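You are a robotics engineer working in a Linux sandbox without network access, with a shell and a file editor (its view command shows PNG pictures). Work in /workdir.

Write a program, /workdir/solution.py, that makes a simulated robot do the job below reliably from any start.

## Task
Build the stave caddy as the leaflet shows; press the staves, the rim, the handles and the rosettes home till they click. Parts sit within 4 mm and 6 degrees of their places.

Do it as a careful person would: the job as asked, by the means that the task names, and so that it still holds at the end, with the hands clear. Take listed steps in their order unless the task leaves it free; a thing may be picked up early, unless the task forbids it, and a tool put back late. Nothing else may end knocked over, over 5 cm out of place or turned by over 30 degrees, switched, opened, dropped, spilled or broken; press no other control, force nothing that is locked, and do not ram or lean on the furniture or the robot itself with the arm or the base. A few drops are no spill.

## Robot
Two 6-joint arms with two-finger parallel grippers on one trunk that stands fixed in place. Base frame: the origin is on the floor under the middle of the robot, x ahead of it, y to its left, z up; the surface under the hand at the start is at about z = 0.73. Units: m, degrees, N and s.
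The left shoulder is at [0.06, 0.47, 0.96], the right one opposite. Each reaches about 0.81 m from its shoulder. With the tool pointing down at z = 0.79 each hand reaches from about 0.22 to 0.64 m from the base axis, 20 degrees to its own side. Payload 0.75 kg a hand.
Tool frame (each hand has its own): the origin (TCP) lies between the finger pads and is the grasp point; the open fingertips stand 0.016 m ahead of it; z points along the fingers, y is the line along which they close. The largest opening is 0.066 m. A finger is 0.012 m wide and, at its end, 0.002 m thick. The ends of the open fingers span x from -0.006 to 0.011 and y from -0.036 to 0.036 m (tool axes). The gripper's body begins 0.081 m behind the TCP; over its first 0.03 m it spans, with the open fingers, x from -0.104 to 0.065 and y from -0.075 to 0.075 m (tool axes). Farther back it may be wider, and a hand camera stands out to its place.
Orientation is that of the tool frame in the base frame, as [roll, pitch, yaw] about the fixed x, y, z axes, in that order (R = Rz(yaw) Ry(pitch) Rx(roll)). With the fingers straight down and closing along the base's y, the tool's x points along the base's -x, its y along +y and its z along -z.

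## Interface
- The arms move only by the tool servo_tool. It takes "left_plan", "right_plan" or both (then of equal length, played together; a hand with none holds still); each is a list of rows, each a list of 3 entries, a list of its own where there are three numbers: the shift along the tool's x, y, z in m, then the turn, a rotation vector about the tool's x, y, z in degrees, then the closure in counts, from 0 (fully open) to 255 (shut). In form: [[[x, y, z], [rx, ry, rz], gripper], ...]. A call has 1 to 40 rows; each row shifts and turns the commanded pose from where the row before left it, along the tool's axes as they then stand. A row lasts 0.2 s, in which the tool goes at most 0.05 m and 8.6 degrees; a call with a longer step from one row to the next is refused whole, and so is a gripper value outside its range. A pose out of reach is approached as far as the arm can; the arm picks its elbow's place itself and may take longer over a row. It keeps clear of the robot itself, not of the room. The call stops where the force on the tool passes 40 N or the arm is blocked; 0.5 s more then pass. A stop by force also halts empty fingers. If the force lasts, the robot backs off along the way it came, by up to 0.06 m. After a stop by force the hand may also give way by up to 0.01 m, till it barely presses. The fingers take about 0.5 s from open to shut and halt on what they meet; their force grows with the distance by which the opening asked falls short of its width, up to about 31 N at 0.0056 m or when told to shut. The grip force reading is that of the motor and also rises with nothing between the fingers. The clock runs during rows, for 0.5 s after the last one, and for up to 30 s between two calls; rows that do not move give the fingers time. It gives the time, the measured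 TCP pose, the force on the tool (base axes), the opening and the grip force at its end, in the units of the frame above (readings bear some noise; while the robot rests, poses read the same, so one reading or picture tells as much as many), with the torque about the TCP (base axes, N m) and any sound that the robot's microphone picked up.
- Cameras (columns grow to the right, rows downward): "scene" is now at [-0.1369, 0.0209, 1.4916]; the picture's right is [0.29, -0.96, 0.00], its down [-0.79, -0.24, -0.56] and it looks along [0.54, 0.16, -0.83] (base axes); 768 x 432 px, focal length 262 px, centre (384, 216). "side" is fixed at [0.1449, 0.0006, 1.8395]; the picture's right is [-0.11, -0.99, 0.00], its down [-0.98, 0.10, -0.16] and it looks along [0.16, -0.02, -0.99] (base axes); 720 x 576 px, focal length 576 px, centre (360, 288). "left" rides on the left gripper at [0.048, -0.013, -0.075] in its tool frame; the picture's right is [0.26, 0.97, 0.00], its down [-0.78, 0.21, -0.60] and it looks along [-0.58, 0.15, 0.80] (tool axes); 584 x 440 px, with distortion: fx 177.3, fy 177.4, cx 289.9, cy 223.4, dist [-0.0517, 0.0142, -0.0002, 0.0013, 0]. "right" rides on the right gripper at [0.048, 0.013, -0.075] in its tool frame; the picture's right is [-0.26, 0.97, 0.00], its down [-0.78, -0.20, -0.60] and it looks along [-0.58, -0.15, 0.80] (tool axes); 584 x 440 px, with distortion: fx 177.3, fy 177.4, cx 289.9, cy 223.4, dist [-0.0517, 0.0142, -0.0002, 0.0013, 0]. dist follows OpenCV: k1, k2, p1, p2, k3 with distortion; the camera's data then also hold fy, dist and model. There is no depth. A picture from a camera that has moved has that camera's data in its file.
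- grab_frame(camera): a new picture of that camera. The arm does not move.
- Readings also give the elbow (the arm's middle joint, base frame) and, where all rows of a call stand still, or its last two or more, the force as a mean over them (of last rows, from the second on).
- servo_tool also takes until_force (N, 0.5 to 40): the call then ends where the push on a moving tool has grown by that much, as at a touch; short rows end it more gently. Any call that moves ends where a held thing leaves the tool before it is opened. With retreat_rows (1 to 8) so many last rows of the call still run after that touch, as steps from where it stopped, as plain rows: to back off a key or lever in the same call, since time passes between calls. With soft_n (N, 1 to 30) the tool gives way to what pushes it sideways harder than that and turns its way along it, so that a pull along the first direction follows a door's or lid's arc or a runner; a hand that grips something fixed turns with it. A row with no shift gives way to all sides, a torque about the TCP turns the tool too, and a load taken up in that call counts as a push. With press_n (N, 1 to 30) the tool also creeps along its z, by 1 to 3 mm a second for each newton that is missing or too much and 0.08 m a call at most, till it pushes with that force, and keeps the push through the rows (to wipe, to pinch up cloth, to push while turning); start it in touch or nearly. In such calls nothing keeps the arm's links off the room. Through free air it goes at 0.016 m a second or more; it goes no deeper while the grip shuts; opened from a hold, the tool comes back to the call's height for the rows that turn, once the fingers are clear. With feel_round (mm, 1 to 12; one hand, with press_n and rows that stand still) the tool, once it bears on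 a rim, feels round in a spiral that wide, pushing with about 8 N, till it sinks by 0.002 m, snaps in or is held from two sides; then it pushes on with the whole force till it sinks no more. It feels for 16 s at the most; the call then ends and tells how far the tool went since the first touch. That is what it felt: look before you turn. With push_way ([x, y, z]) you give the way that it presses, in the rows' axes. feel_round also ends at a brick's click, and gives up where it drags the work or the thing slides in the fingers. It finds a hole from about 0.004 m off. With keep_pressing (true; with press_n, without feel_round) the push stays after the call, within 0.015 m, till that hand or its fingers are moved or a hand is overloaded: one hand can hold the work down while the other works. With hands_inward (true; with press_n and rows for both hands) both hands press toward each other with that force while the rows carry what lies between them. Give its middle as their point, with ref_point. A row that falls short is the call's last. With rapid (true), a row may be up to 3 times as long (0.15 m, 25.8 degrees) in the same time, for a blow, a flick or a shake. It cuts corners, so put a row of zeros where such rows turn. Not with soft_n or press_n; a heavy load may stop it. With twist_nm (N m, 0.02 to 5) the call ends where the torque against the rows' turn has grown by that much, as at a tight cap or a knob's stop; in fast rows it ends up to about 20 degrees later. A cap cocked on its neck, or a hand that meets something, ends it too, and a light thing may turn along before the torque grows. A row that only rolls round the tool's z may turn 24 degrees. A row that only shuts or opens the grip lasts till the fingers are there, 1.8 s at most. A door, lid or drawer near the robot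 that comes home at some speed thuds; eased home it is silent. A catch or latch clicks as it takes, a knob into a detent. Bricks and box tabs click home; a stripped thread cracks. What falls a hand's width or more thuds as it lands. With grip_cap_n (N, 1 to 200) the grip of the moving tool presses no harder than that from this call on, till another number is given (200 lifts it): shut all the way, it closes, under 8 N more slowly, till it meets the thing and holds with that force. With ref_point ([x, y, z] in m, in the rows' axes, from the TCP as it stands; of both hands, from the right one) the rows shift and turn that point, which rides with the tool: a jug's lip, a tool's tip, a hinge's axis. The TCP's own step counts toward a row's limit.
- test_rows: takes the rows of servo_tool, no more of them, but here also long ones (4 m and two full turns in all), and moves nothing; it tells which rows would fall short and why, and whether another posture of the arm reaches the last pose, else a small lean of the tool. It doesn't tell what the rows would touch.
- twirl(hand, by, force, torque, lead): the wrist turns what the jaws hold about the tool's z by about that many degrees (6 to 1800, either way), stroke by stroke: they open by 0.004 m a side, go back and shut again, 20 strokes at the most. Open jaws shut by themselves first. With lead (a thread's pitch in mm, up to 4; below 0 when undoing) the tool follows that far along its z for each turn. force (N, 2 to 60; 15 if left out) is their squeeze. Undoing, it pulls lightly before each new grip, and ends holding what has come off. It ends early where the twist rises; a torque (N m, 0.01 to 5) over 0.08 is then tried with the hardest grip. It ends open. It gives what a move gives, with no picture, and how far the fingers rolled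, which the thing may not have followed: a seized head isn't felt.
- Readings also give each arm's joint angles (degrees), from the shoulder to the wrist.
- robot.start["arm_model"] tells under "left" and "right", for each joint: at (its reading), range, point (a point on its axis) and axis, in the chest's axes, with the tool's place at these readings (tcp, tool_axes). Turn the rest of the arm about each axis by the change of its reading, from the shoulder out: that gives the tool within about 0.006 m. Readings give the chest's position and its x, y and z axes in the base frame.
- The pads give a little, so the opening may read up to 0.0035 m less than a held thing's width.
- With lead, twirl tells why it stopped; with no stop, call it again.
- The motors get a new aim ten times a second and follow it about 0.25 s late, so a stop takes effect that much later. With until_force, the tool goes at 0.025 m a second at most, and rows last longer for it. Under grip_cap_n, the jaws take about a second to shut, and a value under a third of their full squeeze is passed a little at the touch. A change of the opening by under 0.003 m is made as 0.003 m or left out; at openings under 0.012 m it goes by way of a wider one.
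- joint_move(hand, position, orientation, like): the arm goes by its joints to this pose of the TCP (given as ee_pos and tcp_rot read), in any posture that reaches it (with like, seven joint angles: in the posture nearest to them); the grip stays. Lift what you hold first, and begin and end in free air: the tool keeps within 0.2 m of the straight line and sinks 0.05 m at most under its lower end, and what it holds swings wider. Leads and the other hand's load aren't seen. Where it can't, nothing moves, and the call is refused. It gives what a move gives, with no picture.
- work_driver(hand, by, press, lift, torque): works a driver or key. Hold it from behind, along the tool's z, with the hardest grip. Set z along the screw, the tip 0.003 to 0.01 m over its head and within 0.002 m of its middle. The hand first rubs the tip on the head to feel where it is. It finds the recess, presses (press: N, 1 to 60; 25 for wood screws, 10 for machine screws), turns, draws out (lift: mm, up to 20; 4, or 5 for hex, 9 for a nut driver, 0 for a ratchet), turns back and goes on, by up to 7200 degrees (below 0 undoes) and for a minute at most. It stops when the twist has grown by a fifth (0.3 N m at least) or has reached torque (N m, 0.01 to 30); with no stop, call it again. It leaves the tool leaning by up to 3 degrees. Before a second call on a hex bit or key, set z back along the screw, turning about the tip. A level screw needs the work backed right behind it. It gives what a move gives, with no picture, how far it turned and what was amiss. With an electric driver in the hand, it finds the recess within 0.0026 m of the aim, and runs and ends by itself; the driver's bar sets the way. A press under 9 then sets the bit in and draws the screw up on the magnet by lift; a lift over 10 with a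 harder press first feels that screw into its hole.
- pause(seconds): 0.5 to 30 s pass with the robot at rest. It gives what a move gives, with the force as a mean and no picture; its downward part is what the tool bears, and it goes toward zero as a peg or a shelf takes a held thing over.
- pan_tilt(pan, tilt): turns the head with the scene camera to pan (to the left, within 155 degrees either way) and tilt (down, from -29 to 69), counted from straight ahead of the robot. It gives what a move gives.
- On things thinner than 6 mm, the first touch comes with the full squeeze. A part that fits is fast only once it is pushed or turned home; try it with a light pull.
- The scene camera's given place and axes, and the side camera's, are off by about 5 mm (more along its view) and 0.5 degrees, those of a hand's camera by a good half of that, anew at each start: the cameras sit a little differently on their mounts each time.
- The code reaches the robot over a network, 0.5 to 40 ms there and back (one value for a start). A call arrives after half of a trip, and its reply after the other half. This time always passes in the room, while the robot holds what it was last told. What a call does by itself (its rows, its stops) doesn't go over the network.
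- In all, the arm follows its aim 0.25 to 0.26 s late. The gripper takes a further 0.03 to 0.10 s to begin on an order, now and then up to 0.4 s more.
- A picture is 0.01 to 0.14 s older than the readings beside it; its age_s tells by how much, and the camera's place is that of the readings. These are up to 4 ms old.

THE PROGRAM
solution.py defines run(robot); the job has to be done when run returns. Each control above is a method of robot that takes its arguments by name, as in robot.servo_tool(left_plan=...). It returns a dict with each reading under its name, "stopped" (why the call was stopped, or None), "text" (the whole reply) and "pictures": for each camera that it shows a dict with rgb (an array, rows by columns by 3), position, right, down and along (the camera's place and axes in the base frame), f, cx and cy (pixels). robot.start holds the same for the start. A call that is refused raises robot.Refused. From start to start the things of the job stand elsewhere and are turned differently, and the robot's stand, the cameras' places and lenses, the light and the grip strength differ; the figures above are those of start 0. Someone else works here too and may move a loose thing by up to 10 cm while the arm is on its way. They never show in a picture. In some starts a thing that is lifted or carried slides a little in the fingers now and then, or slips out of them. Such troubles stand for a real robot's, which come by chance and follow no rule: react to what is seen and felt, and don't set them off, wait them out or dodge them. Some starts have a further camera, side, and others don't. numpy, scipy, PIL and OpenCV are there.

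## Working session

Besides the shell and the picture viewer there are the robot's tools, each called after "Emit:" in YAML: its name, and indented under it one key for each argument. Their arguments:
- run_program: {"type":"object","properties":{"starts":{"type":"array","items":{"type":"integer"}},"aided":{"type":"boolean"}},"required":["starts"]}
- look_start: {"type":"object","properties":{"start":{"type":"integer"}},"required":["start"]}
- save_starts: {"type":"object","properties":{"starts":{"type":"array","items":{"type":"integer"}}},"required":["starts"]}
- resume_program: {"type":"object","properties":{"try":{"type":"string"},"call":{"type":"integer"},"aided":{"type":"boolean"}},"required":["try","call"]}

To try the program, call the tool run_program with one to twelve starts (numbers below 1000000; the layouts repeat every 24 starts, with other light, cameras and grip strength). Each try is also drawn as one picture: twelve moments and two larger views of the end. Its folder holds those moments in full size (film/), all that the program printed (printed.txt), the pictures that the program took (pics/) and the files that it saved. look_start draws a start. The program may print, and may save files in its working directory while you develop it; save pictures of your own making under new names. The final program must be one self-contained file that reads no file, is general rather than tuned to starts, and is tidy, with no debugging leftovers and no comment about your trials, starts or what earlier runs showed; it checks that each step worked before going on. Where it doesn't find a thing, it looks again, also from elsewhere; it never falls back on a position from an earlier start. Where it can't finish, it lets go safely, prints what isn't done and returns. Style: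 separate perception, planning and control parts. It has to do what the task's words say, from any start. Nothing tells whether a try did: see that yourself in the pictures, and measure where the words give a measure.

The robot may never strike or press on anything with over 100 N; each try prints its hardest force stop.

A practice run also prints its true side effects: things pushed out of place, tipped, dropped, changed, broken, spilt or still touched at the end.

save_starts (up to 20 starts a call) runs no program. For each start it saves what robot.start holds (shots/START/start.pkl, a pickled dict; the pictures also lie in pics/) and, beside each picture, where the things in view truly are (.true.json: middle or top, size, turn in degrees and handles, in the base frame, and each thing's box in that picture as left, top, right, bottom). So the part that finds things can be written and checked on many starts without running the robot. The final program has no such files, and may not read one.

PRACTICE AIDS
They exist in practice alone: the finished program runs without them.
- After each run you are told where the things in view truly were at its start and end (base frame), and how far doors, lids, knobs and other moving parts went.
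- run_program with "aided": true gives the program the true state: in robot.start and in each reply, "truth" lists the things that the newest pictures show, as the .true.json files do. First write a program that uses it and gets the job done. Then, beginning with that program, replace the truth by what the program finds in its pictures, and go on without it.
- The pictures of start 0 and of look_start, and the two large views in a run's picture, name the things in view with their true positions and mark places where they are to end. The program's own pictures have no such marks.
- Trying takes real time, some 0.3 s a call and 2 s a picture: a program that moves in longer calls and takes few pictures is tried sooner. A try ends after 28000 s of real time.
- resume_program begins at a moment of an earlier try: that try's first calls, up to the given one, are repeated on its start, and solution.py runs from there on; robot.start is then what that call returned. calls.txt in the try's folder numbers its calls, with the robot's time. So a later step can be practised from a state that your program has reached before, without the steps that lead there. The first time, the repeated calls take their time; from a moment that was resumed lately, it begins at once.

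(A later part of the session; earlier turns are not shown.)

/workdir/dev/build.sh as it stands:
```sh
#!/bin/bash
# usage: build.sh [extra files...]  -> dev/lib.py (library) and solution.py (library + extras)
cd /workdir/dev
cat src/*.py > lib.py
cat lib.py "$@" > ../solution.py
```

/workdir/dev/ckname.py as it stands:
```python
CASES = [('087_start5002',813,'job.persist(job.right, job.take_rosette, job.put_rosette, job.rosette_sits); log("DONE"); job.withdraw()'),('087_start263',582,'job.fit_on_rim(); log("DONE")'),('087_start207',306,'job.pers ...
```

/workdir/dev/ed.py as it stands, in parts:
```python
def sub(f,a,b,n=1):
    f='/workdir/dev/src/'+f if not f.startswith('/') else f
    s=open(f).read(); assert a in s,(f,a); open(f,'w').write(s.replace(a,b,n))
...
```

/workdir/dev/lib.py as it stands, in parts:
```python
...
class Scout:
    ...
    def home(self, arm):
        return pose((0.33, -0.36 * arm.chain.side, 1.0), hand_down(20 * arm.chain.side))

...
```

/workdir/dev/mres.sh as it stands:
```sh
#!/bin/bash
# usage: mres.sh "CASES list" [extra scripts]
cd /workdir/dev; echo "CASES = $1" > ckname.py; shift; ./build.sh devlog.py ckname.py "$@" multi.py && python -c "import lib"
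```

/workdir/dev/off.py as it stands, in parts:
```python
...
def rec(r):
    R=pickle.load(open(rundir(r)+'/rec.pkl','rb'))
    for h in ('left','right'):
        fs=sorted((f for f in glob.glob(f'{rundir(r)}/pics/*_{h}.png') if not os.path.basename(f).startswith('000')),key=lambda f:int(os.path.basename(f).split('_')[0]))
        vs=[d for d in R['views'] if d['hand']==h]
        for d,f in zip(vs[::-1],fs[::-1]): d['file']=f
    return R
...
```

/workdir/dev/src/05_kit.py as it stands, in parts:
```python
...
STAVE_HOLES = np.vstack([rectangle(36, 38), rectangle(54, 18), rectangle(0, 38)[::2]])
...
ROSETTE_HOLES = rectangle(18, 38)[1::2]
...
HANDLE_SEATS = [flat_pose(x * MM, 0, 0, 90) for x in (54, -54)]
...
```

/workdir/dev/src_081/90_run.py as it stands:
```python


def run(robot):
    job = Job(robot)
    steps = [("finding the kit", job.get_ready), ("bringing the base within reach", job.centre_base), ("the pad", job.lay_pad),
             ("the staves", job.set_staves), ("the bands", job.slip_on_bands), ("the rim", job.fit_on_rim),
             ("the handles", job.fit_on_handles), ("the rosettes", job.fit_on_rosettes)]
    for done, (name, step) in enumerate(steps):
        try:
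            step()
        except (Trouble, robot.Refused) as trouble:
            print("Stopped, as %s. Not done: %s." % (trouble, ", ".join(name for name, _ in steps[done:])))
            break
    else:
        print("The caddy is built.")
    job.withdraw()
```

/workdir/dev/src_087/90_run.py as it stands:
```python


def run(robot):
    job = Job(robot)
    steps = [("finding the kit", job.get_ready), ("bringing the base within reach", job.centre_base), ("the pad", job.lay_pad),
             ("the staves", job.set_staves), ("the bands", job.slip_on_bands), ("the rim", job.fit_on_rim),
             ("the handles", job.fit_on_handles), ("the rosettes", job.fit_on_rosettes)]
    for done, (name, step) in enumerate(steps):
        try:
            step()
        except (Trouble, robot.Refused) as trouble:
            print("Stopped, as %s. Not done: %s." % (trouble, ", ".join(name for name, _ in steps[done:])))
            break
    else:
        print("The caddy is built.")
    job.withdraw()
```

```bash
cd /workdir/dev; sed -n 298,352p src/80_steps.py; cat src/82_top.py
```

```text
        """Takes a fallen stave by its top; one on the base, or one that is hard to get at, is laid down elsewhere instead."""
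        if self.pluck_stave(arm):
            return
        stave = self.seek_stave()
        on_base = self.off_base(apply(stave, STAVE_AXIS)) < 0
        if not on_base:
            self.mind_pad(arm)
        self.hole = self.free_holes()[0]
        ways = [turned_like(stave, self.places["stave"])] if self.turned else either_way(stave)
        blocks = self.low_blocks() + [surroundings(stave)]
        ends = upright_ways(arm.chain, self.stave_top() - STAVE_LENGTH * UP), self.stave_blocks(), 0.11
        easy, grip, stave, _ = best_transfer(arm.chain, end_grips(), 0.02, (ways, blocks + self.rack_berth(), 0.1), ends)
        note("gather", on_base, easy, 180 - tilt_of(grip), self.hole)
        if on_base or easy < 0.1 and ease(arm.chain, stave @ grip, 0.02, blocks + self.rack_berth(), 0.1) < 0.6:
            self.move_stave(ways, blocks)
            raise Trouble("the stave had to be laid elsewhere")
        self.pick_stave(arm, stave, grip)

    def turn_stave(self, arm):
        """Draws out a stave that stands on its head and lays it down, to be taken by its other end."""
        blocks = self.low_blocks() + self.rack_berth()
        starts = upright_ways(arm.chain, self.stave_top() - STAVE_LENGTH * UP), self.stave_blocks(), 0.11
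        beds = stave_beds(arm.chain, self.spare_spots(), end_grips()[1:2], blocks)
        _, grip, stave, bed = best_transfer(arm.chain, end_grips(), 0.02, starts, (beds, blocks, 0.1))
        note("turn stave", _, 180 - tilt_of(grip), bed[:3, 3] / MM, yaw_of(bed))
        arm.travel(shifted(stave @ grip, 0.04 * UP), self.floor, 0.022)
        held = self.reach_for(arm, stave, shifted(grip, -4 * MM * UP), 0.022, 0.025 * UP)
        self.close_on(arm, inverse(FROM_FOOT) @ held, [STAVE_BODY])
        arm.rise(0.018, stride=0.003)
        self.places["stave"], self.turned = either_way(bed)[1], True
        self.set_down(arm, bed @ held)
        raise Trouble("the stave had to be turned")

    def move_stave(self, ways, blocks):
        """Lays a stave on the right tray or, if the left hand gets at it better, in the clearing behind the base."""
        plans = []
        for arm, spots, next_grips, rolls, price in ((self.right, self.spare_spots(), end_grips()[1:2], [0], 0),
                                                     (self.left, [self.clearing], cross_grips([0]), (0, -24, 24), 0.35)):
            beds = stave_beds(self.right.chain, spots, next_grips, self.low_blocks() + self.rack_berth())
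            beds = [bed @ pose(abs(roll) / 12 * MM * UP, spin(0, roll)) for bed in beds for roll in rolls]
            easy, grip, stave, bed = best_transfer(arm.chain, cross_grips(), 0.018, (ways, blocks, 0.1), (beds, self.low_blocks(), 0.06))
            note("move stave", arm.name, easy, grip[:3, 3] / MM, 180 - tilt_of(grip), bed[:3, 3] / MM, yaw_of(bed), tilt_of(bed))
            plans.append((min(easy, 0.5) - price, arm, grip, stave, bed))
        merit, arm, grip, stave, bed = max(plans, key=lambda plan: plan[0])
        if merit < 0 and 0 < self.off_base(apply(stave, STAVE_AXIS)) < 0.016:
            return self.shove_base(stave[:3, 3], self.stave_blocks())
        if merit < -0.5:
            self.mistaken.append(stave)
            raise Trouble("the stave lies out of the hands' reach")
        with self.turn_of(arm):
            self.pick_stave(arm, stave, grip)
            self.set_down(arm, bed @ FROM_FOOT @ inverse(arm.load))
            self.places["stave"] = bed

    @contextlib.contextmanager

    # The rim

    def fit_on_rim(self):
        self.persist(self.right, self.take_rim, self.put_rim, self.rim_sits)
        self.rimmed = True

    def take_rim(self, arm):
        rim, blocks = self.seek_rim(), self.tray_blocks() + self.caddy_blocks() + [Block(pose(), (1, 1), TABLE - 3 * MM)]
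        _, grip, rim, _ = best_transfer(arm.chain, rim_grips(), 0.04, (either_way(rim), blocks, 0.1),
                                        (either_way(self.rim_seat()), [], 0.05))
        note("rim grip", rim[:3, 3] / MM, tilt_of(rim), 180 - tilt_of(grip), grip[:3, 3] / MM, ease(arm.chain, rim @ grip, 0.04, blocks, 0.1))
        arm.travel(shifted(rim @ grip, 0.05 * rim[:3, 2]), max(self.floor, rim[2, 3] + 0.08), 0.05)
        seen, backing = fit_rim(arm.look(), rim, (6, 6, 3, 1, 1, 3))
        note("rim again", (seen - rim)[:3, 3] / MM, tilt_of(seen), backing)
        if backing < 0.5:
            raise Trouble("the rim is no longer where it was")
        self.close_on(arm, self.reach_for(arm, seen, grip, 0.04, 0.014 * rim[:3, 2]), RIM_BODY)
        self.lift_clear(arm)

    def put_rim(self, arm):
        hand = inverse(arm.load)
        aside = pose((-0.04 * hand[:3, 0] - 2.1 * hand[:3, 3]) * [1, 1, 0])
        seat = easiest(arm.chain, [seat @ hand for seat in either_way(self.rim_seat())], arm.width) @ arm.load
        view = self.hover(arm, [shifted(seat, 0.04 * UP) @ aside])
        load, backing = fit_load(view, arm.tool, arm.load, rim_outline)
        if backing < 0.5:
            self.put_back(arm)
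            raise Trouble("the rim is not to be seen in the fingers")
        arm.load = load
        self.confirm_caddy(arm, arm.past_load(view))
        tool = turned_like(self.rim_seat(RIM_THICKNESS), seat) @ inverse(load)
        arm.move(shifted(tool, 0.025 * UP), shifted(tool, 0.005 * UP))
        self.push_home(arm, tool, load[:3, 3], 4.5 * MM, 0.036)
        arm.rise(0.035)

    def rim_sits(self, arm):
        """Whether the rim is on the staves; if it has not clicked yet, both fingertips press it home."""
        for _ in range(3):
            arm.closure = 0
            view = self.look_at(arm, self.rim_seat()[:3, 3], 0.16) or arm.look()
            guesses = [self.rim_seat(), self.rim_seat(6 * MM)] + rim_guesses(view, self.rim_seat()[:2, 3], 0.2, STAVE_TOP)
            rim, backing = max((fit_rim(view, guess, (4, 4, 4, 2, 2, 2)) for guess in guesses), key=lambda fit: fit[1])
            note("rim on", (rim - self.rim_seat())[:3, 3] / MM, tilt_of(rim), backing, self.clicked)
            if backing < 0.6 or rim[2, 3] > STAVE_TOP + 9 * MM or tilt_of(rim) > 5:
                return False
            self.places["base"] = turned_like(levelled(rim, BASE_TOP), self.places["base"])
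            if self.clicked:
                return True
            plans = [(grip_at(rim[:3, 3], rim[:3, :3] @ hand_down(yaw, lean), lowest_corner(lean)), lean)
                     for yaw in (0, 180) for lean in range(-24, 41, 8)]
            tool, lean = max(plans, key=lambda plan: ease(arm.chain, plan[0], OPEN, lift=0.03) - abs(plan[1]) / 100)
            arm.travel(shifted(tool, 8 * MM * UP), self.floor, OPEN)
            arm.settle(shifted(tool, 6 * MM * UP), lowest_corner(lean), within=MM)
            arm.move(shifted(tool, -2 * MM * UP), stride=0.003, free=False)
            if not self.clicked:
                arm.press(tool, lowest_corner(lean), 31, STAVE_TOP - 6 * MM)
            arm.rise(0.03)
        return self.clicked or rim[2, 3] < STAVE_TOP + 2 * MM

    # The handles

    def fit_on_handles(self):
        for self.seat in sorted(HANDLE_SEATS, key=lambda seat: -(self.rim_seat() @ seat)[0, 3]):
            self.persist(self.right, self.take_handle, self.put_handle, self.handle_sits)
            self.handles.append(self.seat)
            self.on_rim.append(apply(self.seat, HANDLE_BODY))
            checkpoint(self, "handle")

    def take_handle(self, arm):
        """Takes a handle from its rack; fingers that shut off its middle would jerk the tray and tip the rosettes over."""
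        handle = self.seek_handle()
        _, grip, handle, _ = best_transfer(arm.chain, handle_grips(), 0.03, (either_way(handle), [], 0.06),
                                           (either_way(self.rim_seat() @ self.seat), [], 0.06))
        note("handle grip", 180 - tilt_of(grip))
        arm.travel(shifted(handle @ grip, 0.055 * UP), self.floor, 0.03)
        self.reach_for(arm, handle, grip, 0.03, 0.045 * UP)
        shift, backing = sight_handle_rack(arm.look(), self.places["rack"])
        note("handle rack", shift / MM, backing)
        if backing > 0.5:
            handle, self.places["rack"] = shifted(handle, shift), shifted(self.places["rack"], shift)
        arm.settle(handle @ grip, within=0.7 * MM, tries=6)
        miss = apply(inverse(handle @ grip), arm.at(TCP))
        note("centred", miss / MM)
        self.close_on(arm, grip @ pose(miss * [1, 0, 1]), [HANDLE_BODY])
        note("tray moved", sight_handle_rack(arm.look(), self.places["rack"])[0] / MM)
        arm.rise(0.01, stride=0.003)
        arm.rise(0.015)
        note("tray moved", sight_handle_rack(arm.look(), self.places["rack"])[0] / MM)

    def put_handle(self, arm):
        self.floor = TOP_HEIGHT
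        view = self.hover(arm, either_way(self.rim_seat(0.06) @ self.seat))
        self.confirm_caddy(arm, arm.past_load(view))
        hovering = arm.tool @ arm.load
        arm.move(turned_like(self.rim_seat(0.06) @ self.seat, hovering) @ inverse(arm.load))
        arm.move(turned_like(self.rim_seat(0.018) @ self.seat, hovering) @ inverse(arm.load))
        close = arm.look()
        self.spot_caddy(arm.past_load(close))
        arm.load = sight_held_handle([view, close], arm.tool, arm.load)
        tool = turned_like(self.rim_seat(HANDLE_PEG) @ self.seat, hovering) @ inverse(arm.load)
        self.push_home(arm, tool, arm.load[:3, 3], 4 * MM, 0.026)
        arm.rise(0.055)

    def handle_sits(self, arm):
        return self.sits_on_rim(arm, apply(self.seat, (HANDLE_TOP + 4 * MM) * UP))

    def sits_on_rim(self, arm, top):
        """Whether a part is home in the rim; if it has not clicked, the fingertips feel for its top and press it."""
        offered, self.offered, bore = self.offered, False, False
        for _ in range(3):
            if offered and not self.clicked:
                arm.closure = 0
                self.seek_caddy(arm)
                point = apply(self.rim_seat(), top)
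                bore = self.tap_home(arm, point, point, self.caddy_blocks(), 9 * MM)
                note("tapped", self.clicked, bore)
        return offered and (self.clicked or bore)

    # The rosettes

    def fit_on_rosettes(self):
        for self.hole in ROSETTE_HOLES:
            self.persist(self.right, self.take_rosette, self.put_rosette, self.rosette_sits)
            self.on_rim.append(ROSETTE_BODY + self.hole - ROSETTE_PIN * UP)
            checkpoint(self, "rosette")

    def rosette_place(self, above):
        """The pose of a rosette whose pin ends so far above the mouth of its hole."""
        return self.rim_seat(above) @ pose(self.hole)

    def take_rosette(self, arm):
        """Takes a rosette; one on its face is turned over instead, and one that is hard to get at is laid down elsewhere."""
        rosette = self.seek_rosette()
        blocks = self.tray_blocks() + self.caddy_blocks() + [Block(pose(), (1, 1), min(footing(rosette), TRAY))]
        self.rosettes.insert(0, rosette)
        starts, tilt = (level_ways(rosette), blocks, 0.06), tilt_of(rosette)
        if tilt > 90:
            grips, ends = prone_grips(), (upturned_places(self.spare_spots()), blocks, 0.06)
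        else:
            grips, ends = rosette_grips(), (any_way(self.rosette_place(-ROSETTE_PIN)), self.caddy_blocks(), 0.06)
        easy, grip, start, end = best_transfer(arm.chain, grips, 0.042, starts, ends)
        note("rosette grip", easy, 180 - tilt_of(grip), 180 - tilt_of(start @ grip), 180 - tilt_of(end @ grip))
        if easy < 0 and tilt > 10:
            places = handy_places(arm.chain, rosette, self.spare_spots(), grips, 0.042, blocks)
            easier, *transfer = best_transfer(arm.chain, overhead_grips(tilt), 0.042, starts, (places, blocks, 0.06))
            note("rosette move", easier, transfer[2][:3, 3] / MM)
            if easier > easy + 0.1:
                self.move_rosette(arm, *transfer)
        if tilt > 90:
            self.move_rosette(arm, grip, start, end)
        self.pick_rosette(arm, start, grip)
        self.rosettes.pop(0)

    def move_rosette(self, arm, grip, start, end):
        """Lays a rosette down at another pose, which ends this try."""
        self.pick_rosette(arm, start, grip)
        self.set_down(arm, end @ inverse(arm.load))
        self.rosettes[0] = end
        raise Trouble("the rosette had to be laid down anew")

    def pick_rosette(self, arm, rosette, grip):
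        arm.travel(shifted(rosette @ grip, 0.035 * UP), self.floor, 0.05)
        face = apply(rosette, ROSETTE_FACE * UP)
        seen, likeness = fit_rosette([arm.look()], rosette)
        shift = apply(seen, ROSETTE_FACE * UP) - face
        note("rosette again", shift / MM, tilt_of(seen), likeness)
        if likeness < 0.25 or np.linalg.norm(shift) > 0.012 or abs(tilt_of(seen) - tilt_of(rosette)) > 10:
            raise Trouble("the rosette is no longer where it was")
        self.close_on(arm, self.reach_for(arm, shifted(rosette, shift), grip, 0.042, 0.014 * UP), [ROSETTE_BODY])
        if arm.width < 0.016:
            arm.grip(0.042)
            raise Trouble("the rosette has tipped in the fingers")
        arm.rise(0.03)

    def put_rosette(self, arm):
        tools = [place @ inverse(arm.load) for place in any_way(self.rosette_place(-ROSETTE_PIN))]
        rotation = easiest(arm.chain, tools, 0.04, self.caddy_blocks())[:3, :3]

        def held_at(above):
            return grip_at(self.rosette_place(above)[:3, 3], rotation, arm.load[:3, 3])

        arm.travel(held_at(0.05), self.crossing(arm))
        self.confirm_caddy(arm, arm.past_load(arm.look()))
        arm.move(held_at(0.05), held_at(0.006))
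        view = arm.look()
        self.spot_caddy(arm.past_load(view))
        load, backing = sight_held_rosette(view, arm.tool, arm.load)
        if backing < 0.45:
            self.put_back(arm)
            raise Trouble("the rosette is not to be seen in the fingers")
        arm.load = load
        self.sound_pin(arm, shifted(held_at(0), self.rim_seat()[:3, :3] @ (np.sign(self.hole) * (-8, 7, 0) * MM)))
        self.push_home(arm, held_at(0), arm.load[:3, 3], 3 * MM, 0.04)
        arm.rise(0.03)

    def sound_pin(self, arm, tool):
        """Sets the pin on the rim beside its hole; where it bears tells how far the rosette is along the camera's line of sight."""
        pin = arm.load[:3, 3]
        arm.move(shifted(tool, 7 * MM * UP))
        arm.settle(shifted(tool, 6 * MM * UP), pin, within=1.5 * MM, tries=2)
        arm.move(shifted(tool, -4 * MM * UP), stride=0.003, free=False)
        arm.bear(tool, pin, 4)
        lower = np.clip(arm.at(pin)[2] - apply(tool, pin)[2] + 0.3 * MM, -5 * MM, 5 * MM)
        sight = unit(apply(arm.tool @ arm.load, ROSETTE_FACE * UP) - (arm.tool @ arm.chain.mount())[:3, 3])
        shift = sight * lower * -sight[2] / (sight[2] ** 2 + 0.12)
        note("sounded", (arm.at(pin) - apply(tool, pin)) / MM, arm.force, shift / MM)
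        arm.relax()
        note("again", (sight_held_rosette(arm.look(), arm.tool, arm.load)[0] - arm.load)[:3, 3] / MM)
        arm.load = shifted(arm.load, np.array([*shift[:2], -lower]) @ arm.tool[:3, :3])
        arm.rise(0.008, stride=0.004)

    def rosette_sits(self, arm):
        return self.sits_on_rim(arm, self.hole + (HEART_TOP - ROSETTE_PIN + 3 * MM) * UP)

    def withdraw(self):
        """Sets down what is still held and takes both hands clear."""
        for arm, step in itertools.product((self.left, self.right), (self.back_off, self.put_back, self.park)):
            if step != self.put_back or arm.holds:
                with contextlib.suppress(Trouble, arm.robot.Refused):
                    step(arm)
```

```bash
cd /workdir/dev; cat multi.py devlog.py; cat src/05_kit.py
```

```text
def pick_case(robot):
    best = None
    for run_, n, what in CASES:
        path = '/workdir/runs/%s/ck_%d.pkl' % (run_, n)
        job = restore(robot, path)
        r = max((job.left.reply, job.right.reply), key=lambda r: r["time_s"])
        d = sum(np.linalg.norm(np.subtract(r[k], robot.start[k])) for k in ("left_ee_pos", "right_ee_pos")) * 1000 + abs(r["time_s"] - robot.start["time_s"]) / 20
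        if best is None or d < best[0]: best = (d, path, what)
    log("case", *best)
    return restore(robot, best[1]), best[2]
@guarded
def run(robot):
    job, what = pick_case(robot)
    exec(what, globals(), dict(job=job, robot=robot))

# ---------------- development harness (not part of the final program) ----------------
import pickle, time, os, traceback
np.set_printoptions(suppress=True, linewidth=200, precision=2)
LOG = open("log.txt", "w")
REC = dict(calls=[], views=[], notes=[])
def log(*a):
    print("[%d]" % Spy.n, *a, file=LOG); LOG.flush()
class Spy:
    n = 0
    truth = {}
    def __init__(self, robot):
        self.r = robot; self.start = robot.start; self.Refused = robot.Refused
        Spy.truth = robot.start.get("truth"); Spy.last_truth = Spy.truth
    def __getattr__(self, name):
        def call(**kw):
            r = getattr(self.r, name)(**kw); Spy.n += 1
            if r.get("truth") and name == "grab_frame": Spy.last_truth = r["truth"]
            REC["calls"].append((Spy.n, name, {k: v for k, v in kw.items() if not k.endswith("_plan")}, {k: v for k, v in r.items() if k not in ("pictures",)}))
            extra = [l for l in r.get("text", "").split("\n") if l and not l.startswith(("left_", "right_", "time_s", "chest", "head pan", "right joints", "left joints", "stops so far")) and l.strip()]
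            if name != "grab_frame" and extra: log("   >>", " | ".join(extra)[:300])
            return r
        return call
_look, _send = Arm.look, Arm.send
def look(self, *a, **k):
    v = _look(self, *a, **k); v.n = Spy.n; v.truth = Spy.last_truth
    REC["views"].append(dict(n=Spy.n, hand=self.name, joints=v.joints, width=v.width, camera=v.camera, offsets=self.chain.offsets.copy(), mount=self.chain.mount_error.copy(), truth=Spy.last_truth))
    return v
def send(self, aims, *a, **k):
    try: _send(self, aims, *a, **k)
    finally: REC["notes"].append(("send", Spy.n, self.name, np.array(aims), self.aim.copy(), self.joints.copy(), self.goal.copy(), self.trail.copy(), self.trails.copy(), None, self.force.copy(), self.width))
Arm.look, Arm.send = look, send
def save_rec(): pickle.dump(REC, open("rec.pkl", "wb"))
def things(name, truth=None): return [t for t in (truth or Spy.last_truth or []) if name in t["name"]]

def checkpoint(job, tag):
    log("checkpoint", tag)
    if tag != "ready": job = copy.copy(job); job.table_views = []; job.records = []; job.outlines = {}
    class P(pickle.Pickler):
        def persistent_id(self, o): return "robot" if isinstance(o, Spy) else None
        def reducer_override(self, o):
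            if isinstance(o, View): return (View.__new__, (View,), {k: ({} if k == "cache" else v.astype(np.uint8) if k in ("rgb", "free") else v) for k, v in o.__dict__.items()})
            return NotImplemented
    import sys, types
    m = sys.modules.setdefault(__name__, types.ModuleType(__name__)); m.__dict__.update({k: v for k, v in globals().items() if isinstance(v, type)})
    with open("ck_%d.pkl" % Spy.n, "wb") as f: P(f).dump(job)
def restore(robot, path):
    class U(pickle.Unpickler):
        def persistent_load(self, i): return robot
        def find_class(self, m, n): return globals()[n] if n in globals() and isinstance(globals()[n], type) and not m.startswith(("numpy", "scipy")) else super().find_class(m, n)
    Spy.n = int(path.split("_")[-1][:-4])
    job = U(open(path, "rb")).load()
    for _, v in getattr(job, "table_views", []): v.rgb, v.free = v.rgb.astype(np.float32), v.free.astype(np.float32)
    fresh = Job(robot)
    for o, f in ((job, fresh), (job.left, fresh.left), (job.right, fresh.right)):
        for k, v in f.__dict__.items(): o.__dict__.setdefault(k, v)
    return job

def state(a, tag=""):
    T = a.tool; r = a.reply
    log(tag, "p", T[:3, 3] * 1000, "err", (T - a.target)[:3, 3] * 1000, "F", a.force, "w", round(a.width * 1000, 1), "side", a.side_push[:2])
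def observe(arm, c, d=0.2, z=0.83):
    out = bearing(c - arm.chain.shoulder)
    for lean in range(70, 0, -3):
        T = pose(np.array([c[0], c[1], z]) - d * heading(out), hand_down(out, lean))
        if arm.chain.margin(T) > 0: break
    log("observer lean", lean)
    arm.move(shifted(T, [0, 0, 0.05]), T)
def guarded(f):
    def run(robot):
        robot = Spy(robot)
        try: f(robot)
        except SystemError: log('END')
        except Exception:
            log(traceback.format_exc()); print(traceback.format_exc()[-120:])
        finally: save_rec()
    return run
def note(*w): log(*[round(float(x), 3) if isinstance(x, (float, np.floating)) else np.array(x) if isinstance(x, list) else x for x in w])
def _trouble(self, *a): Exception.__init__(self, *a); log("TROUBLE", *a)
Trouble.__init__ = _trouble


# ======================================================================================
# The kit, as the leaflet shows it
# ======================================================================================

def rectangle(x, y, z=0.0):
    return np.array([(x, y, z), (-x, y, z), (-x, -y, z), (x, -y, z)], float) * MM


def cuboid(x, y, low, high, middle=(0, 0)):
    return np.vstack([rectangle(x, y, low), rectangle(x, y, high)]) + np.array([*middle, 0]) * MM


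def frame(x, y, inner_x, inner_y, height):
    """The corners of a frame's four bars."""
    return [bar for side in (-1, 1) for bar in (cuboid(x, (y - inner_y) / 2, 0, height, (0, side * (y + inner_y) / 2)),
                                                cuboid((x - inner_x) / 2, y, 0, height, (side * (x + inner_x) / 2, 0)))]


TABLE, TRAY = 0.730, 0.738
PLATFORM_EDGE, PLATFORM_FACE = 0.183, (0.776, 0.83)
BASE_HALF, BASE_TOP = (68 * MM, 52 * MM), 0.748
BASE_COLOUR = np.array([1.15, 1, 0.77])
STAVE_HOLES = np.vstack([rectangle(36, 38), rectangle(54, 18), rectangle(0, 38)[::2]])
HOLE_RADIUS, HOLE_DEPTH = 4.65 * MM, 12 * MM
PAD_HALF, PAD_THICKNESS, PAD_ROUNDING = (46 * MM, 29 * MM), 14 * MM, 2.5 * MM
PAD_BODY = cuboid(46, 29, 0, 13)
STAVE_LENGTH, STAVE_RADIUS, STAVE_END_RADIUS, STAVE_TAPER = 96 * MM, 4.5 * MM, 3 * MM, 3 * MM
STAVE_TOP = BASE_TOP - HOLE_DEPTH + STAVE_LENGTH
STAVE_BODY, STAVE_CORE = cuboid(7, 7, -2, 96), cuboid(4.7, 4.7, 12, 96)
# A lying stave's pose has its origin in the middle and its x along the axis; this turns it into a standing one's.
FROM_FOOT = pose((-STAVE_LENGTH / 2, 0, 0), spin(1, 90))
STAVE_AXIS = np.outer(np.linspace(-0.5, 0.5, 7), (STAVE_LENGTH, 0, 0))
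BANDS = ["black", "cream", "pink", "brown"]
BAND_HALF, BAND_CORNER, BAND_WALL, BAND_HEIGHT = (64 * MM, 48 * MM), 12 * MM, 7 * MM, 18 * MM
BAND_BODY = frame(68, 52, 60, 44, 18)
HANDLE_HOLES = rectangle(54, 34)
ROSETTE_HOLES = rectangle(18, 38)[1::2]
RIM_HOLES = np.vstack([STAVE_HOLES, HANDLE_HOLES, ROSETTE_HOLES])
RIM_THICKNESS, RIM_WINDOW = 12 * MM, (44.5 * MM, 29.5 * MM)
RIM_BODY = [bar - RIM_THICKNESS * UP for bar in frame(68, 52, 44, 29, 12)]
CADDY_BODY = cuboid(72, 56, -18, 100)
HANDLE_CORNERS = np.array([(39.8, 0, 3.3), (30.8, 0, 39), (-30.8, 0, 39), (-39.8, 0, 3.3)]) * MM
HANDLE_RADIUS, HANDLE_PEG, HANDLE_TOP = 4.2 * MM, 9 * MM, 43 * MM
HANDLE_BODY = np.vstack([rectangle(46, 6, -2), rectangle(36, 6, 45)])
HANDLE_BARS = [np.vstack([cuboid(5, 5, -5, 5) + HANDLE_CORNERS[end] for end in (k - 1, k)]) for k in range(4)]
HANDLE_SEATS = [flat_pose(x * MM, 0, 0, 90) for x in (54, -54)]
# A rosette's heights are counted from the end of its pin.
ROSETTE_RADIUS, ROSETTE_PIN, ROSETTE_FACE, ROSETTE_HEIGHT = 15 * MM, 10 * MM, 18 * MM, 24 * MM
HEART_RADIUS, HEART_TOP = 7.1 * MM, 22 * MM
PETAL_RADIUS, PETAL_MIDDLE = 4.6 * MM, np.array([11, 0, 18.8]) * MM
ROSETTE_BODY = cuboid(16, 16, 10, 23)
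# Its petals, heart and collar as flattened balls: middle height, radius and half thickness.
ROSETTE_BALLS = np.array([(18, 14.5, 3.5), (20.5, 7, 3), (12.5, 8.3, 3.5)]) * MM
# How far it leans when it has tipped over onto its pin and its petals.
ROSETTE_TIPPED = 52

# The right tray's fixed racks, in the frame of the stave rack.
RACK_PLACES = np.array([(x, y, 0) for x in (-22.5, 22.5) for y in (100, 50, 0, -50, -100)]) * MM
HANDLE_RACK, ROSETTE_RACK = flat_pose(-0.103, 0.082, 0, 0), flat_pose(-0.114, -0.0675, 0, 0)
HANDLE_SLOTS = [HANDLE_RACK @ flat_pose(0, y * MM, 12 * MM, 0) for y in (28, -28)]
HANDLE_RACK_HALF = 46 * MM, 40 * MM
RACK_HEIGHT, RACK_HOLE_RADIUS, TRAY_MIDDLE = 14 * MM, 5.1 * MM, (-0.116, 0, 0)
```

```bash
cd /workdir/dev; cat > /tmp/e.py <<'EOF'
from ed import *
sub("src/90_run.py", '''        print("The caddy is built.")
''', '''        unheard = SNAP_FITS - job.clicks
        print("The caddy is built." if unheard <= 0 else "All parts are on, but %d of them did not click home." % unheard)
''')
sub("src/05_kit.py", '''ROSETTE_TIPPED = 52
''', '''ROSETTE_TIPPED = 52
SNAP_FITS = len(STAVE_HOLES) + 1 + len(HANDLE_SEATS) + len(ROSETTE_HOLES)
''')
EOF
./py /tmp/e.py; cat ed.py; ./mres.sh "[('081_start155',116,'job.upended=job.turned=False; job.persist(job.right, job.take_stave, job.put_stave, job.stave_sits); job.mind_pad(job.right)'),('087_start5002',813,'job.persist(job.right, job.take_rosette, job.put_rosette, job.rosette_sits); job.withdraw()')]"
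```

```text
def sub(f,a,b,n=1):
    f='/workdir/dev/src/'+f if not f.startswith('/') else f
    s=open(f).read(); assert a in s,(f,a); open(f,'w').write(s.replace(a,b,n))
def between(f,a,b,new):
    f='/workdir/dev/src/'+f if not f.startswith('/') else f
    s=open(f).read(); i=s.index(a); j=s.index(b,i+1) if b else len(s); open(f,'w').write(s[:i]+new+s[j:])Traceback (most recent call last):
  File "/tmp/e.py", line 2, in <module>
    sub("src/90_run.py", '''        print("The caddy is built.")
    ~~~^^^^^^^^^^^^^^^^^^^^^^^^^^^^^^^^^^^^^^^^^^^^^^^^^^^^^^^^^
    ''', '''        unheard = SNAP_FITS - job.clicks
    ^^^^^^^^^^^^^^^^^^^^^^^^^^^^^^^^^^^^^^^^^^^^^^^^
            print("The caddy is built." if unheard <= 0 else "All parts are on, but %d of them did not click home." % unheard)
            ^^^^^^^^^^^^^^^^^^^^^^^^^^^^^^^^^^^^^^^^^^^^^^^^^^^^^^^^^^^^^^^^^^^^^^^^^^^^^^^^^^^^^^^^^^^^^^^^^^^^^^^^^^^^^^^^^^
    ''')
    ^^^^
  File "/workdir/dev/ed.py", line 3, in sub
    s=open(f).read(); assert a in s,(f,a); open(f,'w').write(s.replace(a,b,n))
      ~~~~^^^
FileNotFoundError: [Errno 2] No such file or directory: '/workdir/dev/src/src/90_run.py'
```

```bash
cd /workdir/dev; sed -i 's#"src/#"#' /tmp/e.py; ./py /tmp/e.py; ./mres.sh "[('081_start155',116,'job.upended=job.turned=False; job.persist(job.right, job.take_stave, job.put_stave, job.stave_sits); job.mind_pad(job.right)'),('087_start5002',813,'job.persist(job.right, job.take_rosette, job.put_rosette, job.rosette_sits); job.withdraw()')]"; grep -c SNAP_FITS ../solution.py
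```

```text
2
```

Emit:
resume_program:
  try: "081_start155"
  call: 116
  aided: true

```text
start 155: the program ran to its end; ended at 2610 s after 1179 calls; force stops 0; side effects: none; picture: runs/092_start155/film.png
truly, at the start (base frame, m): drilled caddy base middle [0.36, -0.018, 0.739], turned -160.0 degrees; lining pad middle [0.211, -0.399, 0.745], turned -164.0 degrees; plaited band middle [0.422, 0.179, 0.747], turned -4.0 degrees; plaited band middle [0.227, 0.376, 0.747], turned -169.0 degrees; plaited band middle [0.498, 0.382, 0.747], turned 5.0 degrees; plaited band middle [0.273, 0.213, 0.747], turned -76.0 degrees; wooden stave middle [0.425, -0.196, 0.786], turned -91.0 degrees; wooden stave middle [0.424, -0.246, 0.786], turned -91.0 degrees; wooden stave middle [0.423, -0.296, 0.786], turned -91.0 degrees; wooden stave middle [0.423, -0.346, 0.786], turned -91.0 degrees; wooden stave middle [0.422, -0.396, 0.786], turned -91.0 degrees; wooden stave middle [0.47, -0.197, 0.786], turned -91.0 degrees; wooden stave middle [0.469, -0.247, 0.786], turned -91.0 degrees; wooden stave middle [0.468, -0.297, 0.786], turned -91.0 degrees; wooden stave middle [0.468, -0.347, 0.786], turned -91.0 degrees; wooden stave middle [0.467, -0.397, 0.786], turned -91.0 degrees
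truly, at the end (base frame, m): drilled caddy base middle [0.309, -0.004, 0.739], turned 174.0 degrees; lining pad middle [0.31, -0.005, 0.755], turned 175.0 degrees; plaited band middle [0.422, 0.179, 0.747], turned -4.0 degrees; plaited band middle [0.227, 0.376, 0.747], turned -169.0 degrees; plaited band middle [0.498, 0.382, 0.747], turned 5.0 degrees; plaited band middle [0.273, 0.213, 0.747], turned -76.0 degrees; wooden stave middle [0.265, -0.033, 0.784], turned -51.0 degrees; wooden stave middle [0.424, -0.246, 0.786], turned -91.0 degrees; wooden stave middle [0.423, -0.296, 0.786], turned -91.0 degrees; wooden stave middle [0.423, -0.346, 0.786], turned -91.0 degrees; wooden stave middle [0.422, -0.396, 0.786], turned -91.0 degrees; wooden stave middle [0.47, -0.197, 0.786], turned -91.0 degrees; wooden stave middle [0.469, -0.247, 0.786], turned -91.0 degrees; wooden stave middle [0.468, -0.297, 0.786], turned -91.0 degrees; wooden stave middle [0.468, -0.347, 0.786], turned -91.0 degrees; wooden stave middle [0.467, -0.397, 0.786], turned -91.0 degrees
e 2441, in persist
    raise Trouble("it does not come to sit right")
<run_path>.Trouble: it does not come to sit right
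```

Emit:
resume_program:
  try: "087_start5002"
  call: 813
  aided: true

```text
start 5002: the program ran to its end; ended at 1606 s after 73 calls; force stops 0; side effects: none; picture: runs/093_start5002/film.png
truly, at the start (base frame, m): drilled caddy base middle [0.48, 0.038, 0.739], turned 35.0 degrees; lining pad middle [0.324, -0.313, 0.745], turned -87.0 degrees; plaited band middle [0.524, 0.275, 0.747], turned -88.0 degrees; plaited band middle [0.358, 0.428, 0.747], turned -88.0 degrees; plaited band middle [0.518, 0.435, 0.747], turned -88.0 degrees; plaited band middle [0.364, 0.268, 0.747], turned -88.0 degrees; wooden stave middle [0.508, -0.117, 0.786], turned -87.0 degrees; wooden stave middle [0.511, -0.167, 0.786], turned -87.0 degrees; wooden stave middle [0.514, -0.217, 0.786], turned -87.0 degrees; wooden stave middle [0.516, -0.267, 0.786], turned -87.0 degrees; wooden stave middle [0.519, -0.317, 0.786], turned -87.0 degrees; wooden stave middle [0.553, -0.115, 0.786], turned -87.0 degrees; wooden stave middle [0.556, -0.165, 0.786], turned -87.0 degrees; wooden stave middle [0.559, -0.215, 0.786], turned -87.0 degrees; wooden stave middle [0.561, -0.265, 0.786], turned -87.0 degrees; wooden stave middle [0.564, -0.315, 0.786], turned -87.0 degrees
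truly, at the end (base frame, m): drilled caddy base middle [0.311, 0.004, 0.739], turned -13.0 degrees; lining pad middle [0.312, 0.004, 0.755], turned 167.0 degrees; plaited band middle [0.311, 0.003, 0.757], turned -13.0 degrees; plaited band middle [0.31, 0.003, 0.775], turned -13.0 degrees; plaited band middle [0.31, 0.003, 0.793], turned -13.0 degrees; plaited band middle [0.311, 0.003, 0.811], turned -13.0 degrees; wooden stave middle [0.355, 0.033, 0.784], turned -76.0 degrees; wooden stave middle [0.32, 0.041, 0.784], turned -63.0 degrees; wooden stave middle [0.368, 0.009, 0.784], turned -47.0 degrees; wooden stave middle [0.285, 0.049, 0.784], turned -37.0 degrees; wooden stave middle [0.263, 0.033, 0.784], turned -34.0 degrees; wooden stave middle [0.36, -0.026, 0.784], turned -80.0 degrees; wooden stave middle [0.338, -0.041, 0.784], turned -58.0 degrees; wooden stave middle [0.303, -0.033, 0.784], turned -47.0 degrees; wooden stave middle [0.268, -0.025, 0.784], turned -34.0 degrees; drilled caddy rim middle [0.311, 0.004, 0.826], turned -13.0 degrees
```

```bash
cd /workdir/runs; cut -c1-170 093_start5002/log.txt | head -50; echo; grep -v "caddy\|land\|pad " 092_start155/log.txt | cut -c1-170 | head -90
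```

```text
[813] case 0.4685557720282905 /workdir/runs/087_start5002/ck_813.pkl job.persist(job.right, job.take_rosette, job.put_rosette, job.rosette_sits); job.withdraw()
[817]   fits [0.38 0.14 0.52]
[817]   fits [0.38 0.19 0.42]
[817] rosette [ 479.16 -357.58  762.  ] 180.0 138.0 0.523
[817] rosette grip 0.425 142.0 38.0 68.0
[819] rosette again [ 0.   -0.75  0.  ] 180.0 0.661
[823] reached [-0.35 -0.38 -1.26]
[824] closed 0.023
[829] TROUBLE the rosette had to be laid down anew
[836]   fits [ 0.05  0.63 -0.25]
[836]   fits [ 0.36  0.53 -0.24]
[836] rosette [ 343.69 -322.33  738.  ] 52.0 135.0 0.63
[836] rosette grip 0.483 32.0 20.0 32.0
[838] rosette again [-0.38  0.    0.  ] 52.0 0.571
[841] reached [ 1.19 -0.04 -1.02]
[842] closed 0.023
[845] caddy [ 0.99  1.31 83.95] -0.804 [0.84]
[847] caddy [ 0.79  0.42 84.2 ] -0.263 [0.82]
[847] held rosette [ -0.14  -0.04  -1.46  -1.29  -4.65 -30.82   0.41] 0.809 0.03
[850] sounded [-1.27  0.13 -0.45] [1.2 2.5 6.9] [-0.14 -0.11  0.09]
[852] held rosette [-0.02 -0.06  0.08  0.4  -1.57  0.57  0.43] 0.792 0.03
[852] again [-0.35 -0.15  0.21]
[857] land [-0.05 -0.34  4.42] [-0.28  0.09 -2.1 ]
[862] press 4 [ 6.  -0.8 -2.3 -4.4  7.2] [16.5 -0.7 -1.3 -7.  16.2] 0
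[863] try -0.4 0 [-0.05 -0.34  4.42] [-0.28  0.09 -2.1 ] [-0.8  -1.71 -6.67] [ 0.4 -0.1  0. ]
[867] caddy [-1.7  -2.56 83.88] -0.375 [0.66 0.71 0.41 0.1  0.65 0.14 0.   0.14 0.09 0.04]
[877]    >> heard: snap
[877] press 5 [ 6.  -0.8 -0.7  1.3  7.9] [20.  -1.5  0.6 -2.2 19.1] 1
[879] tapped True True

[813] case 0.3146264369941626 /workdir/runs/081_start155/ck_116.pkl job.upended=job.turned=False; job.persist(job.right, job.take_stave, job.put_stave, job.stave_sits); j
[126] stray? [ -2.5  -30.95   0.  ] 0.065 [21.19 -6.3  93.42] 0.243
[142] lying? [275.4  -73.82 735.5 ] 0.321 [274.51 -73.83 734.23] 166.867 0.552 0.412 4
[144] gather False -0.588 39.0 2
[144] move stave right -0.678 [11.5   0.   18.09] 15.0 [ 241.18 -372.49  741.48] -45.0 0.0
[144] move stave left -0.67 [ 0.   0.  17.1] 0.0 [454.   -19.74 736.5 ] 15.0 24.0
[144] shove right [-0.18 -0.98 -0.  ] 0.0 0.037
[151] TROUBLE the stave had to be laid elsewhere
[164] stray? [-27.83 -32.96   0.  ] 0.073 [ 2.06 -0.01 95.98] 0.285
[180] lying? [275.08 -73.15 735.5 ] 0.336 [274.84 -74.17 735.05] 166.327 0.101 0.389 4
[182] gather False 0.563 35.0 2
[184] lying again [0.   1.5  2.23] 2.48 0.458
[189] reached [-0.76 -0.2   0.9 ]
[191] picked 0.008 [ 0.01  0.88 -7.92] [-2.9 -2.9  1.2]
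[196] held [ 0.39  0.45 -0.66] 2.153 0.536
[198] held [ 0.15 -0.01 -0.53] 3.262 0.565
[207] press 1 [  6.    7.8  -3.7 -11.9  16.8] [  6.    7.8  -3.7 -11.9  16.8] 0
[208] try -0.4 0 [-0.28  0.41  4.  ] [ 0.85  0.13 -3.6 ] [  7.75  -4.04 -11.98] [3.5 2.8 2. ]
[214] in hole? [ 3.31 -7.82  0.62] 0.832
[228] press 8 [ 6.  -0.2  0.3  0.6  7. ] [30.5 -0.1  0.   0.5 35.5] 0
[230] tapped False 1 0
[234] in hole? [0.04 0.39 1.  ] 0.97
[247] press 8 [ 6.  -0.2  1.2  0.6 11.1] [30.5 -0.9 -1.   0.7 33.2] 0
[249] tapped False 2 0
[249] turn stave 0.901 39.0 [ 241.18 -372.49  741.48] -45.0
[252] reached [ 1.52 -0.21 -0.  ]
[253] closed 0.0
[253] TROUBLE it is not in the fingers
[266] stray? [-45.24 -29.71   0.  ] 0.249 [ 2.29  1.54 95.96] 0.22
[332] lying? [ 343.67 -364.05  747.47] 0.2 [ 347.08 -361.27  741.38] 93.734 16.942 0.178 4
[340] lying? [ 331.11 -359.23  744.45] 0.199 [ 329.92 -358.05  746.57] 89.61 6.741 0.168 4
[348] TROUBLE the stave that has left the rack is not to be seen
[352] stave 0 hole 2 15.0
[353] racked [-0.2  -0.06 -0.19] 0.66 0.005
[353] leans? [-23.16  -8.11  92.81] 0.416
[363] stray? [-46.24 -29.8    0.  ] 0.247 [ 2.59  1.7  95.95] 0.189
[377] lying? [ 410.9  -224.47  766.01] 0.181 [ 417.4  -212.36  755.78] 74.436 31.19 0.062 4
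[437] lying? [ 343.84 -363.44  747.28] 0.21 [ 343.22 -363.12  746.95] 87.625 6.27 0.163 4
[445] TROUBLE the stave that has left the rack is not to be seen
[449] stave 0 hole 2 15.0
[450] racked [ 0.11 -0.09  0.1 ] 0.616 0.047
[450] leans? [-22.71  -7.75  92.95] 0.37
[460] stray? [-45.31 -29.6    0.  ] 0.254 [ 2.07  1.98 95.96] 0.249
[526] lying? [ 331.37 -359.35  744.88] 0.221 [ 330.01 -358.39  746.13] 90.419 5.088 0.165 4
[534] lying? [ 343.96 -364.11  746.82] 0.201 [ 343.96 -363.88  745.34] 88.638 9.427 0.161 4
[542] TROUBLE the stave that has left the rack is not to be seen
[546] stave 0 hole 2 15.0
[547] racked [-0.48  0.    0.12] 0.65 0.025
[547] leans? [-21.72  -9.15  93.06] 0.426
[557] stray? [-45.26 -29.67   0.  ] 0.243 [ 1.12  1.86 95.98] 0.204
[623] lying? [ 344.01 -363.25  747.15] 0.208 [ 343.27 -363.76  746.31] 87.632 8.579 0.149 4
[631] lying? [ 323.63 -363.99  764.01] 0.171 [ 326.08 -361.4   757.41] 99.662 16.91 0.079 4
[639] TROUBLE the stave that has left the rack is not to be seen
[643] stave 0 hole 2 15.0
[644] racked [ 0.35  0.02 -0.02] 0.631 0.033
[644] leans? [-21.06  -8.11  93.31] 0.484
[654] stray? [-45.3  -29.62   0.  ] 0.241 [ 0.66  0.67 96.  ] 0.244
[702] lying? [227.44 202.87 753.28] 0.173 [223.84 212.31 752.91] 105.643 11.231 0.095 3
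[726] lying? [ 343.88 -363.39  747.86] 0.21 [ 344.73 -361.86  744.92] 92.02 20.41 0.128 4
[734] TROUBLE the stave that has left the rack is not to be seen
[738] stave 0 hole 2 15.0
[739] racked [-0.41  0.08 -0.03] 0.683 0.102
[739] leans? [-21.38  -7.34  93.3 ] 0.368
[749] stray? [-45.27 -29.65   0.  ] 0.293 [ 0.82  1.47 95.99] 0.236
[815] TROUBLE the stave that has left the rack is not to be seen
[819] stave 0 hole 2 15.0
[820] racked [ 0.41 -0.09  0.01] 0.671 0.182
[820] leans? [-22.33  -7.56  93.06] 0.392
[830] stray? [-39.81 -34.12   0.  ] 0.248 [-4.45  6.04 95.71] 0.361
[844] lying? [ 412.88 -226.99  762.54] 0.17 [ 415.19 -226.49  762.  ] 80.196 18.988 0.111 4
[904] lying? [ 344.15 -364.13  747.02] 0.205 [ 343.45 -358.34  744.79] 84.987 6.785 0.165 4
[912] TROUBLE the stave that has left the rack is not to be seen
[916] stave 0 hole 2 15.0
[917] racked [ 0.14 -0.08 -0.13] 0.659 0.149
[917] leans? [-23.01  -7.43  92.91] 0.375
[927] stray? [-45.28 -29.65   0.  ] 0.259 [ 1.03  0.21 95.99] 0.292
[993] lying? [ 343.98 -363.42  747.35] 0.206 [ 343.12 -363.13  747.16] 87.77 6.83 0.151 4
[1001] TROUBLE the stave that has left the rack is not to be seen
[1005] stave 0 hole 2 15.0
[1006] racked [-0.35  0.19  0.23] 0.668 0.003
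[1006] leans? [-19.2   -8.56  93.67] 0.365
[1016] stray? [-45.23 -29.71   0.  ] 0.259 [ 2.33  1.65 95.96] 0.25
[1082] lying? [ 331.43 -359.24  743.94] 0.221 [ 330.26 -358.84  746.15] 91.615 2.613 0.148 4
[1090] lying? [ 344.72 -363.95  746.45] 0.206 [ 344.45 -361.56  746.33] 91.759 19.297 0.139 4
[1098] TROUBLE the stave that has left the rack is not to be seen
[1102] stave 0 hole 2 15.0
[1103] racked [-0.11  0.15 -0.07] 0.648 0.038
[1103] leans? [-19.81  -8.91  93.51] 0.376
[1113] stray? [-45.29 -29.62   0.  ] 0.259 [ 1.29  0.27 95.99] 0.269
[1179] lying? [ 343.9  -363.89  747.47] 0.218 [ 343.88 -363.5   745.6 ] 87.098 7.169 0.143 4
```

```bash
cd /workdir/dev; grep -n "def end_grips" -A 42 src/60_plan.py; cat > /tmp/q.py <<'EOF'
from off import *
R = rec("092_start155")
for n, name, kw, r in R["calls"]:
    if 249 <= n <= 255: print(n, name, r.get("right_ee_pos"), r.get("right_tcp_rot"), r.get("right_width"), r.get("right_wrist_force"))
for s in R["notes"]:
    if 249 <= s[1] <= 255: print(s[1], s[6][:3,3]*1000 if hasattr(s[6],'shape') and s[6].shape==(4,4) else s[6])
EOF
./py /tmp/q.py
```

```text
264:def end_grips():
265-    """Grips of a lying stave's top from beyond it, by which the hand can stand it up."""
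266-    return [(lying_grip(along, lean), (lean + 39) / 80 + (38 - along) / 60) for along in (38, 32) for lean in (-39, -35, -31)]
267-
268-
269-def cross_grips(shifts=range(-39, 40, 13)):
270-    """Grips anywhere along a lying stave, rather near its middle."""
271-    return [(lying_grip(along, lean, yaw), abs(lean) / 150 + abs(along) / 300)
272-            for along in shifts for lean in range(-30, 31, 15) for yaw in (0, 180)]
273-
274-
275-def stave_beds(chain, spots, grips, blocks):
276-    """The best few of the poses at which a stave can be laid down on these spots, for taking it by one of these grips."""
277-    def merit(place):
278-        room = min(block.distance(apply(place, STAVE_AXIS)).min() for block in blocks)
279-        return min(room / 0.02, max(min(ease(chain, place @ flat_pose(0, 0, 0, slip) @ grip, 0.02, blocks, 0.1) for slip in (-7, 7))
280-                                    for grip, _ in grips))
281-
282-    beds = [flat_pose(*spot + STAVE_RADIUS * UP, yaw) for spot in spots for yaw in range(0, 360, 15)]
283-    merits = np.array([merit(bed) for bed in beds])
284-    return [beds[k] for k in merits.argsort()[-12:] if merits[k] > merits.max() - 0.2]
285-
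286-
287-def upright_ways(chain, foot):
288-    """The poses, counted as a lying stave's, of a stave that stands on this foot."""
289-    return [flat_pose(*foot, bearing(foot - chain.shoulder) + turn) @ inverse(FROM_FOOT) for turn in range(-60, 61, 10)]
290-
291-
292-def easiest(chain, tools, width, blocks=(), lift=0.06):
293-    """Of some tool poses, the one that suits the arm best."""
294-    return max(tools, key=lambda tool: ease(chain, tool, width, blocks, lift) - 0.15 * twist(chain, tool))
295-
296-
297-def holding_pose(chain, top, load, blocks):
298-    """The tool pose for holding a stave upright with its top at a place."""
299-    tools = [flat_pose(*top - STAVE_LENGTH * UP, yaw) @ inverse(load) for yaw in range(0, 360, 9)]
300-    return easiest(chain, tools, 0.02, blocks, 0.11)
301-
302-
303-def tapping_pose(chain, point, blocks):
304-    """The tool pose for pressing on a point with the shut fingertips, and the point of the tool that presses."""
305-    out = bearing(point - chain.shoulder)
306-    plans = []
249 servo_tool [0.2704, -0.0478, 0.8769] [178.9, -3.1, -116.4] 0.0 [1.1, 1.1, -1.9]
250 servo_tool [0.283, -0.0519, 0.8755] [179.8, 53.3, -55.1] 0.0221 [-0.2, 0.4, 0.5]
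251 servo_tool [0.2794, -0.0475, 0.8602] [179.4, 53.3, -55.8] 0.0221 [0.4, 0.1, 1.1]
252 servo_tool [0.2808, -0.0482, 0.8343] [179.5, 53.6, -55.6] 0.0221 [-1.1, -0.7, -0.9]
253 servo_tool [0.2813, -0.0478, 0.8344] [179.7, 53.7, -55.6] 0.0 [0.1, -0.5, 0.3]
254 servo_tool [0.2806, -0.0486, 0.8341] [179.3, 53.6, -55.8] 0.0 [0.0, -0.7, -0.5]
255 servo_tool [0.2807, -0.0485, 0.8343] [179.4, 53.6, -55.7] 0.008 [-0.4, -0.1, -0.6]
249 [63.1  30.95 80.85  1.16 71.51 -0.94]
250 [  42.47   29.48  101.69   64.4    62.02 -121.99]
251 [  43.     31.47  101.76   65.78   60.76 -123.95]
252 [  43.     34.8   101.85   67.79   59.34 -127.66]
253 [  42.85   35.03  101.73   67.72   59.51 -127.67]
254 [  42.85   35.03  101.73   67.72   59.51 -127.67]
255 [  42.82   35.02  101.8    67.72   59.53 -127.61]
```

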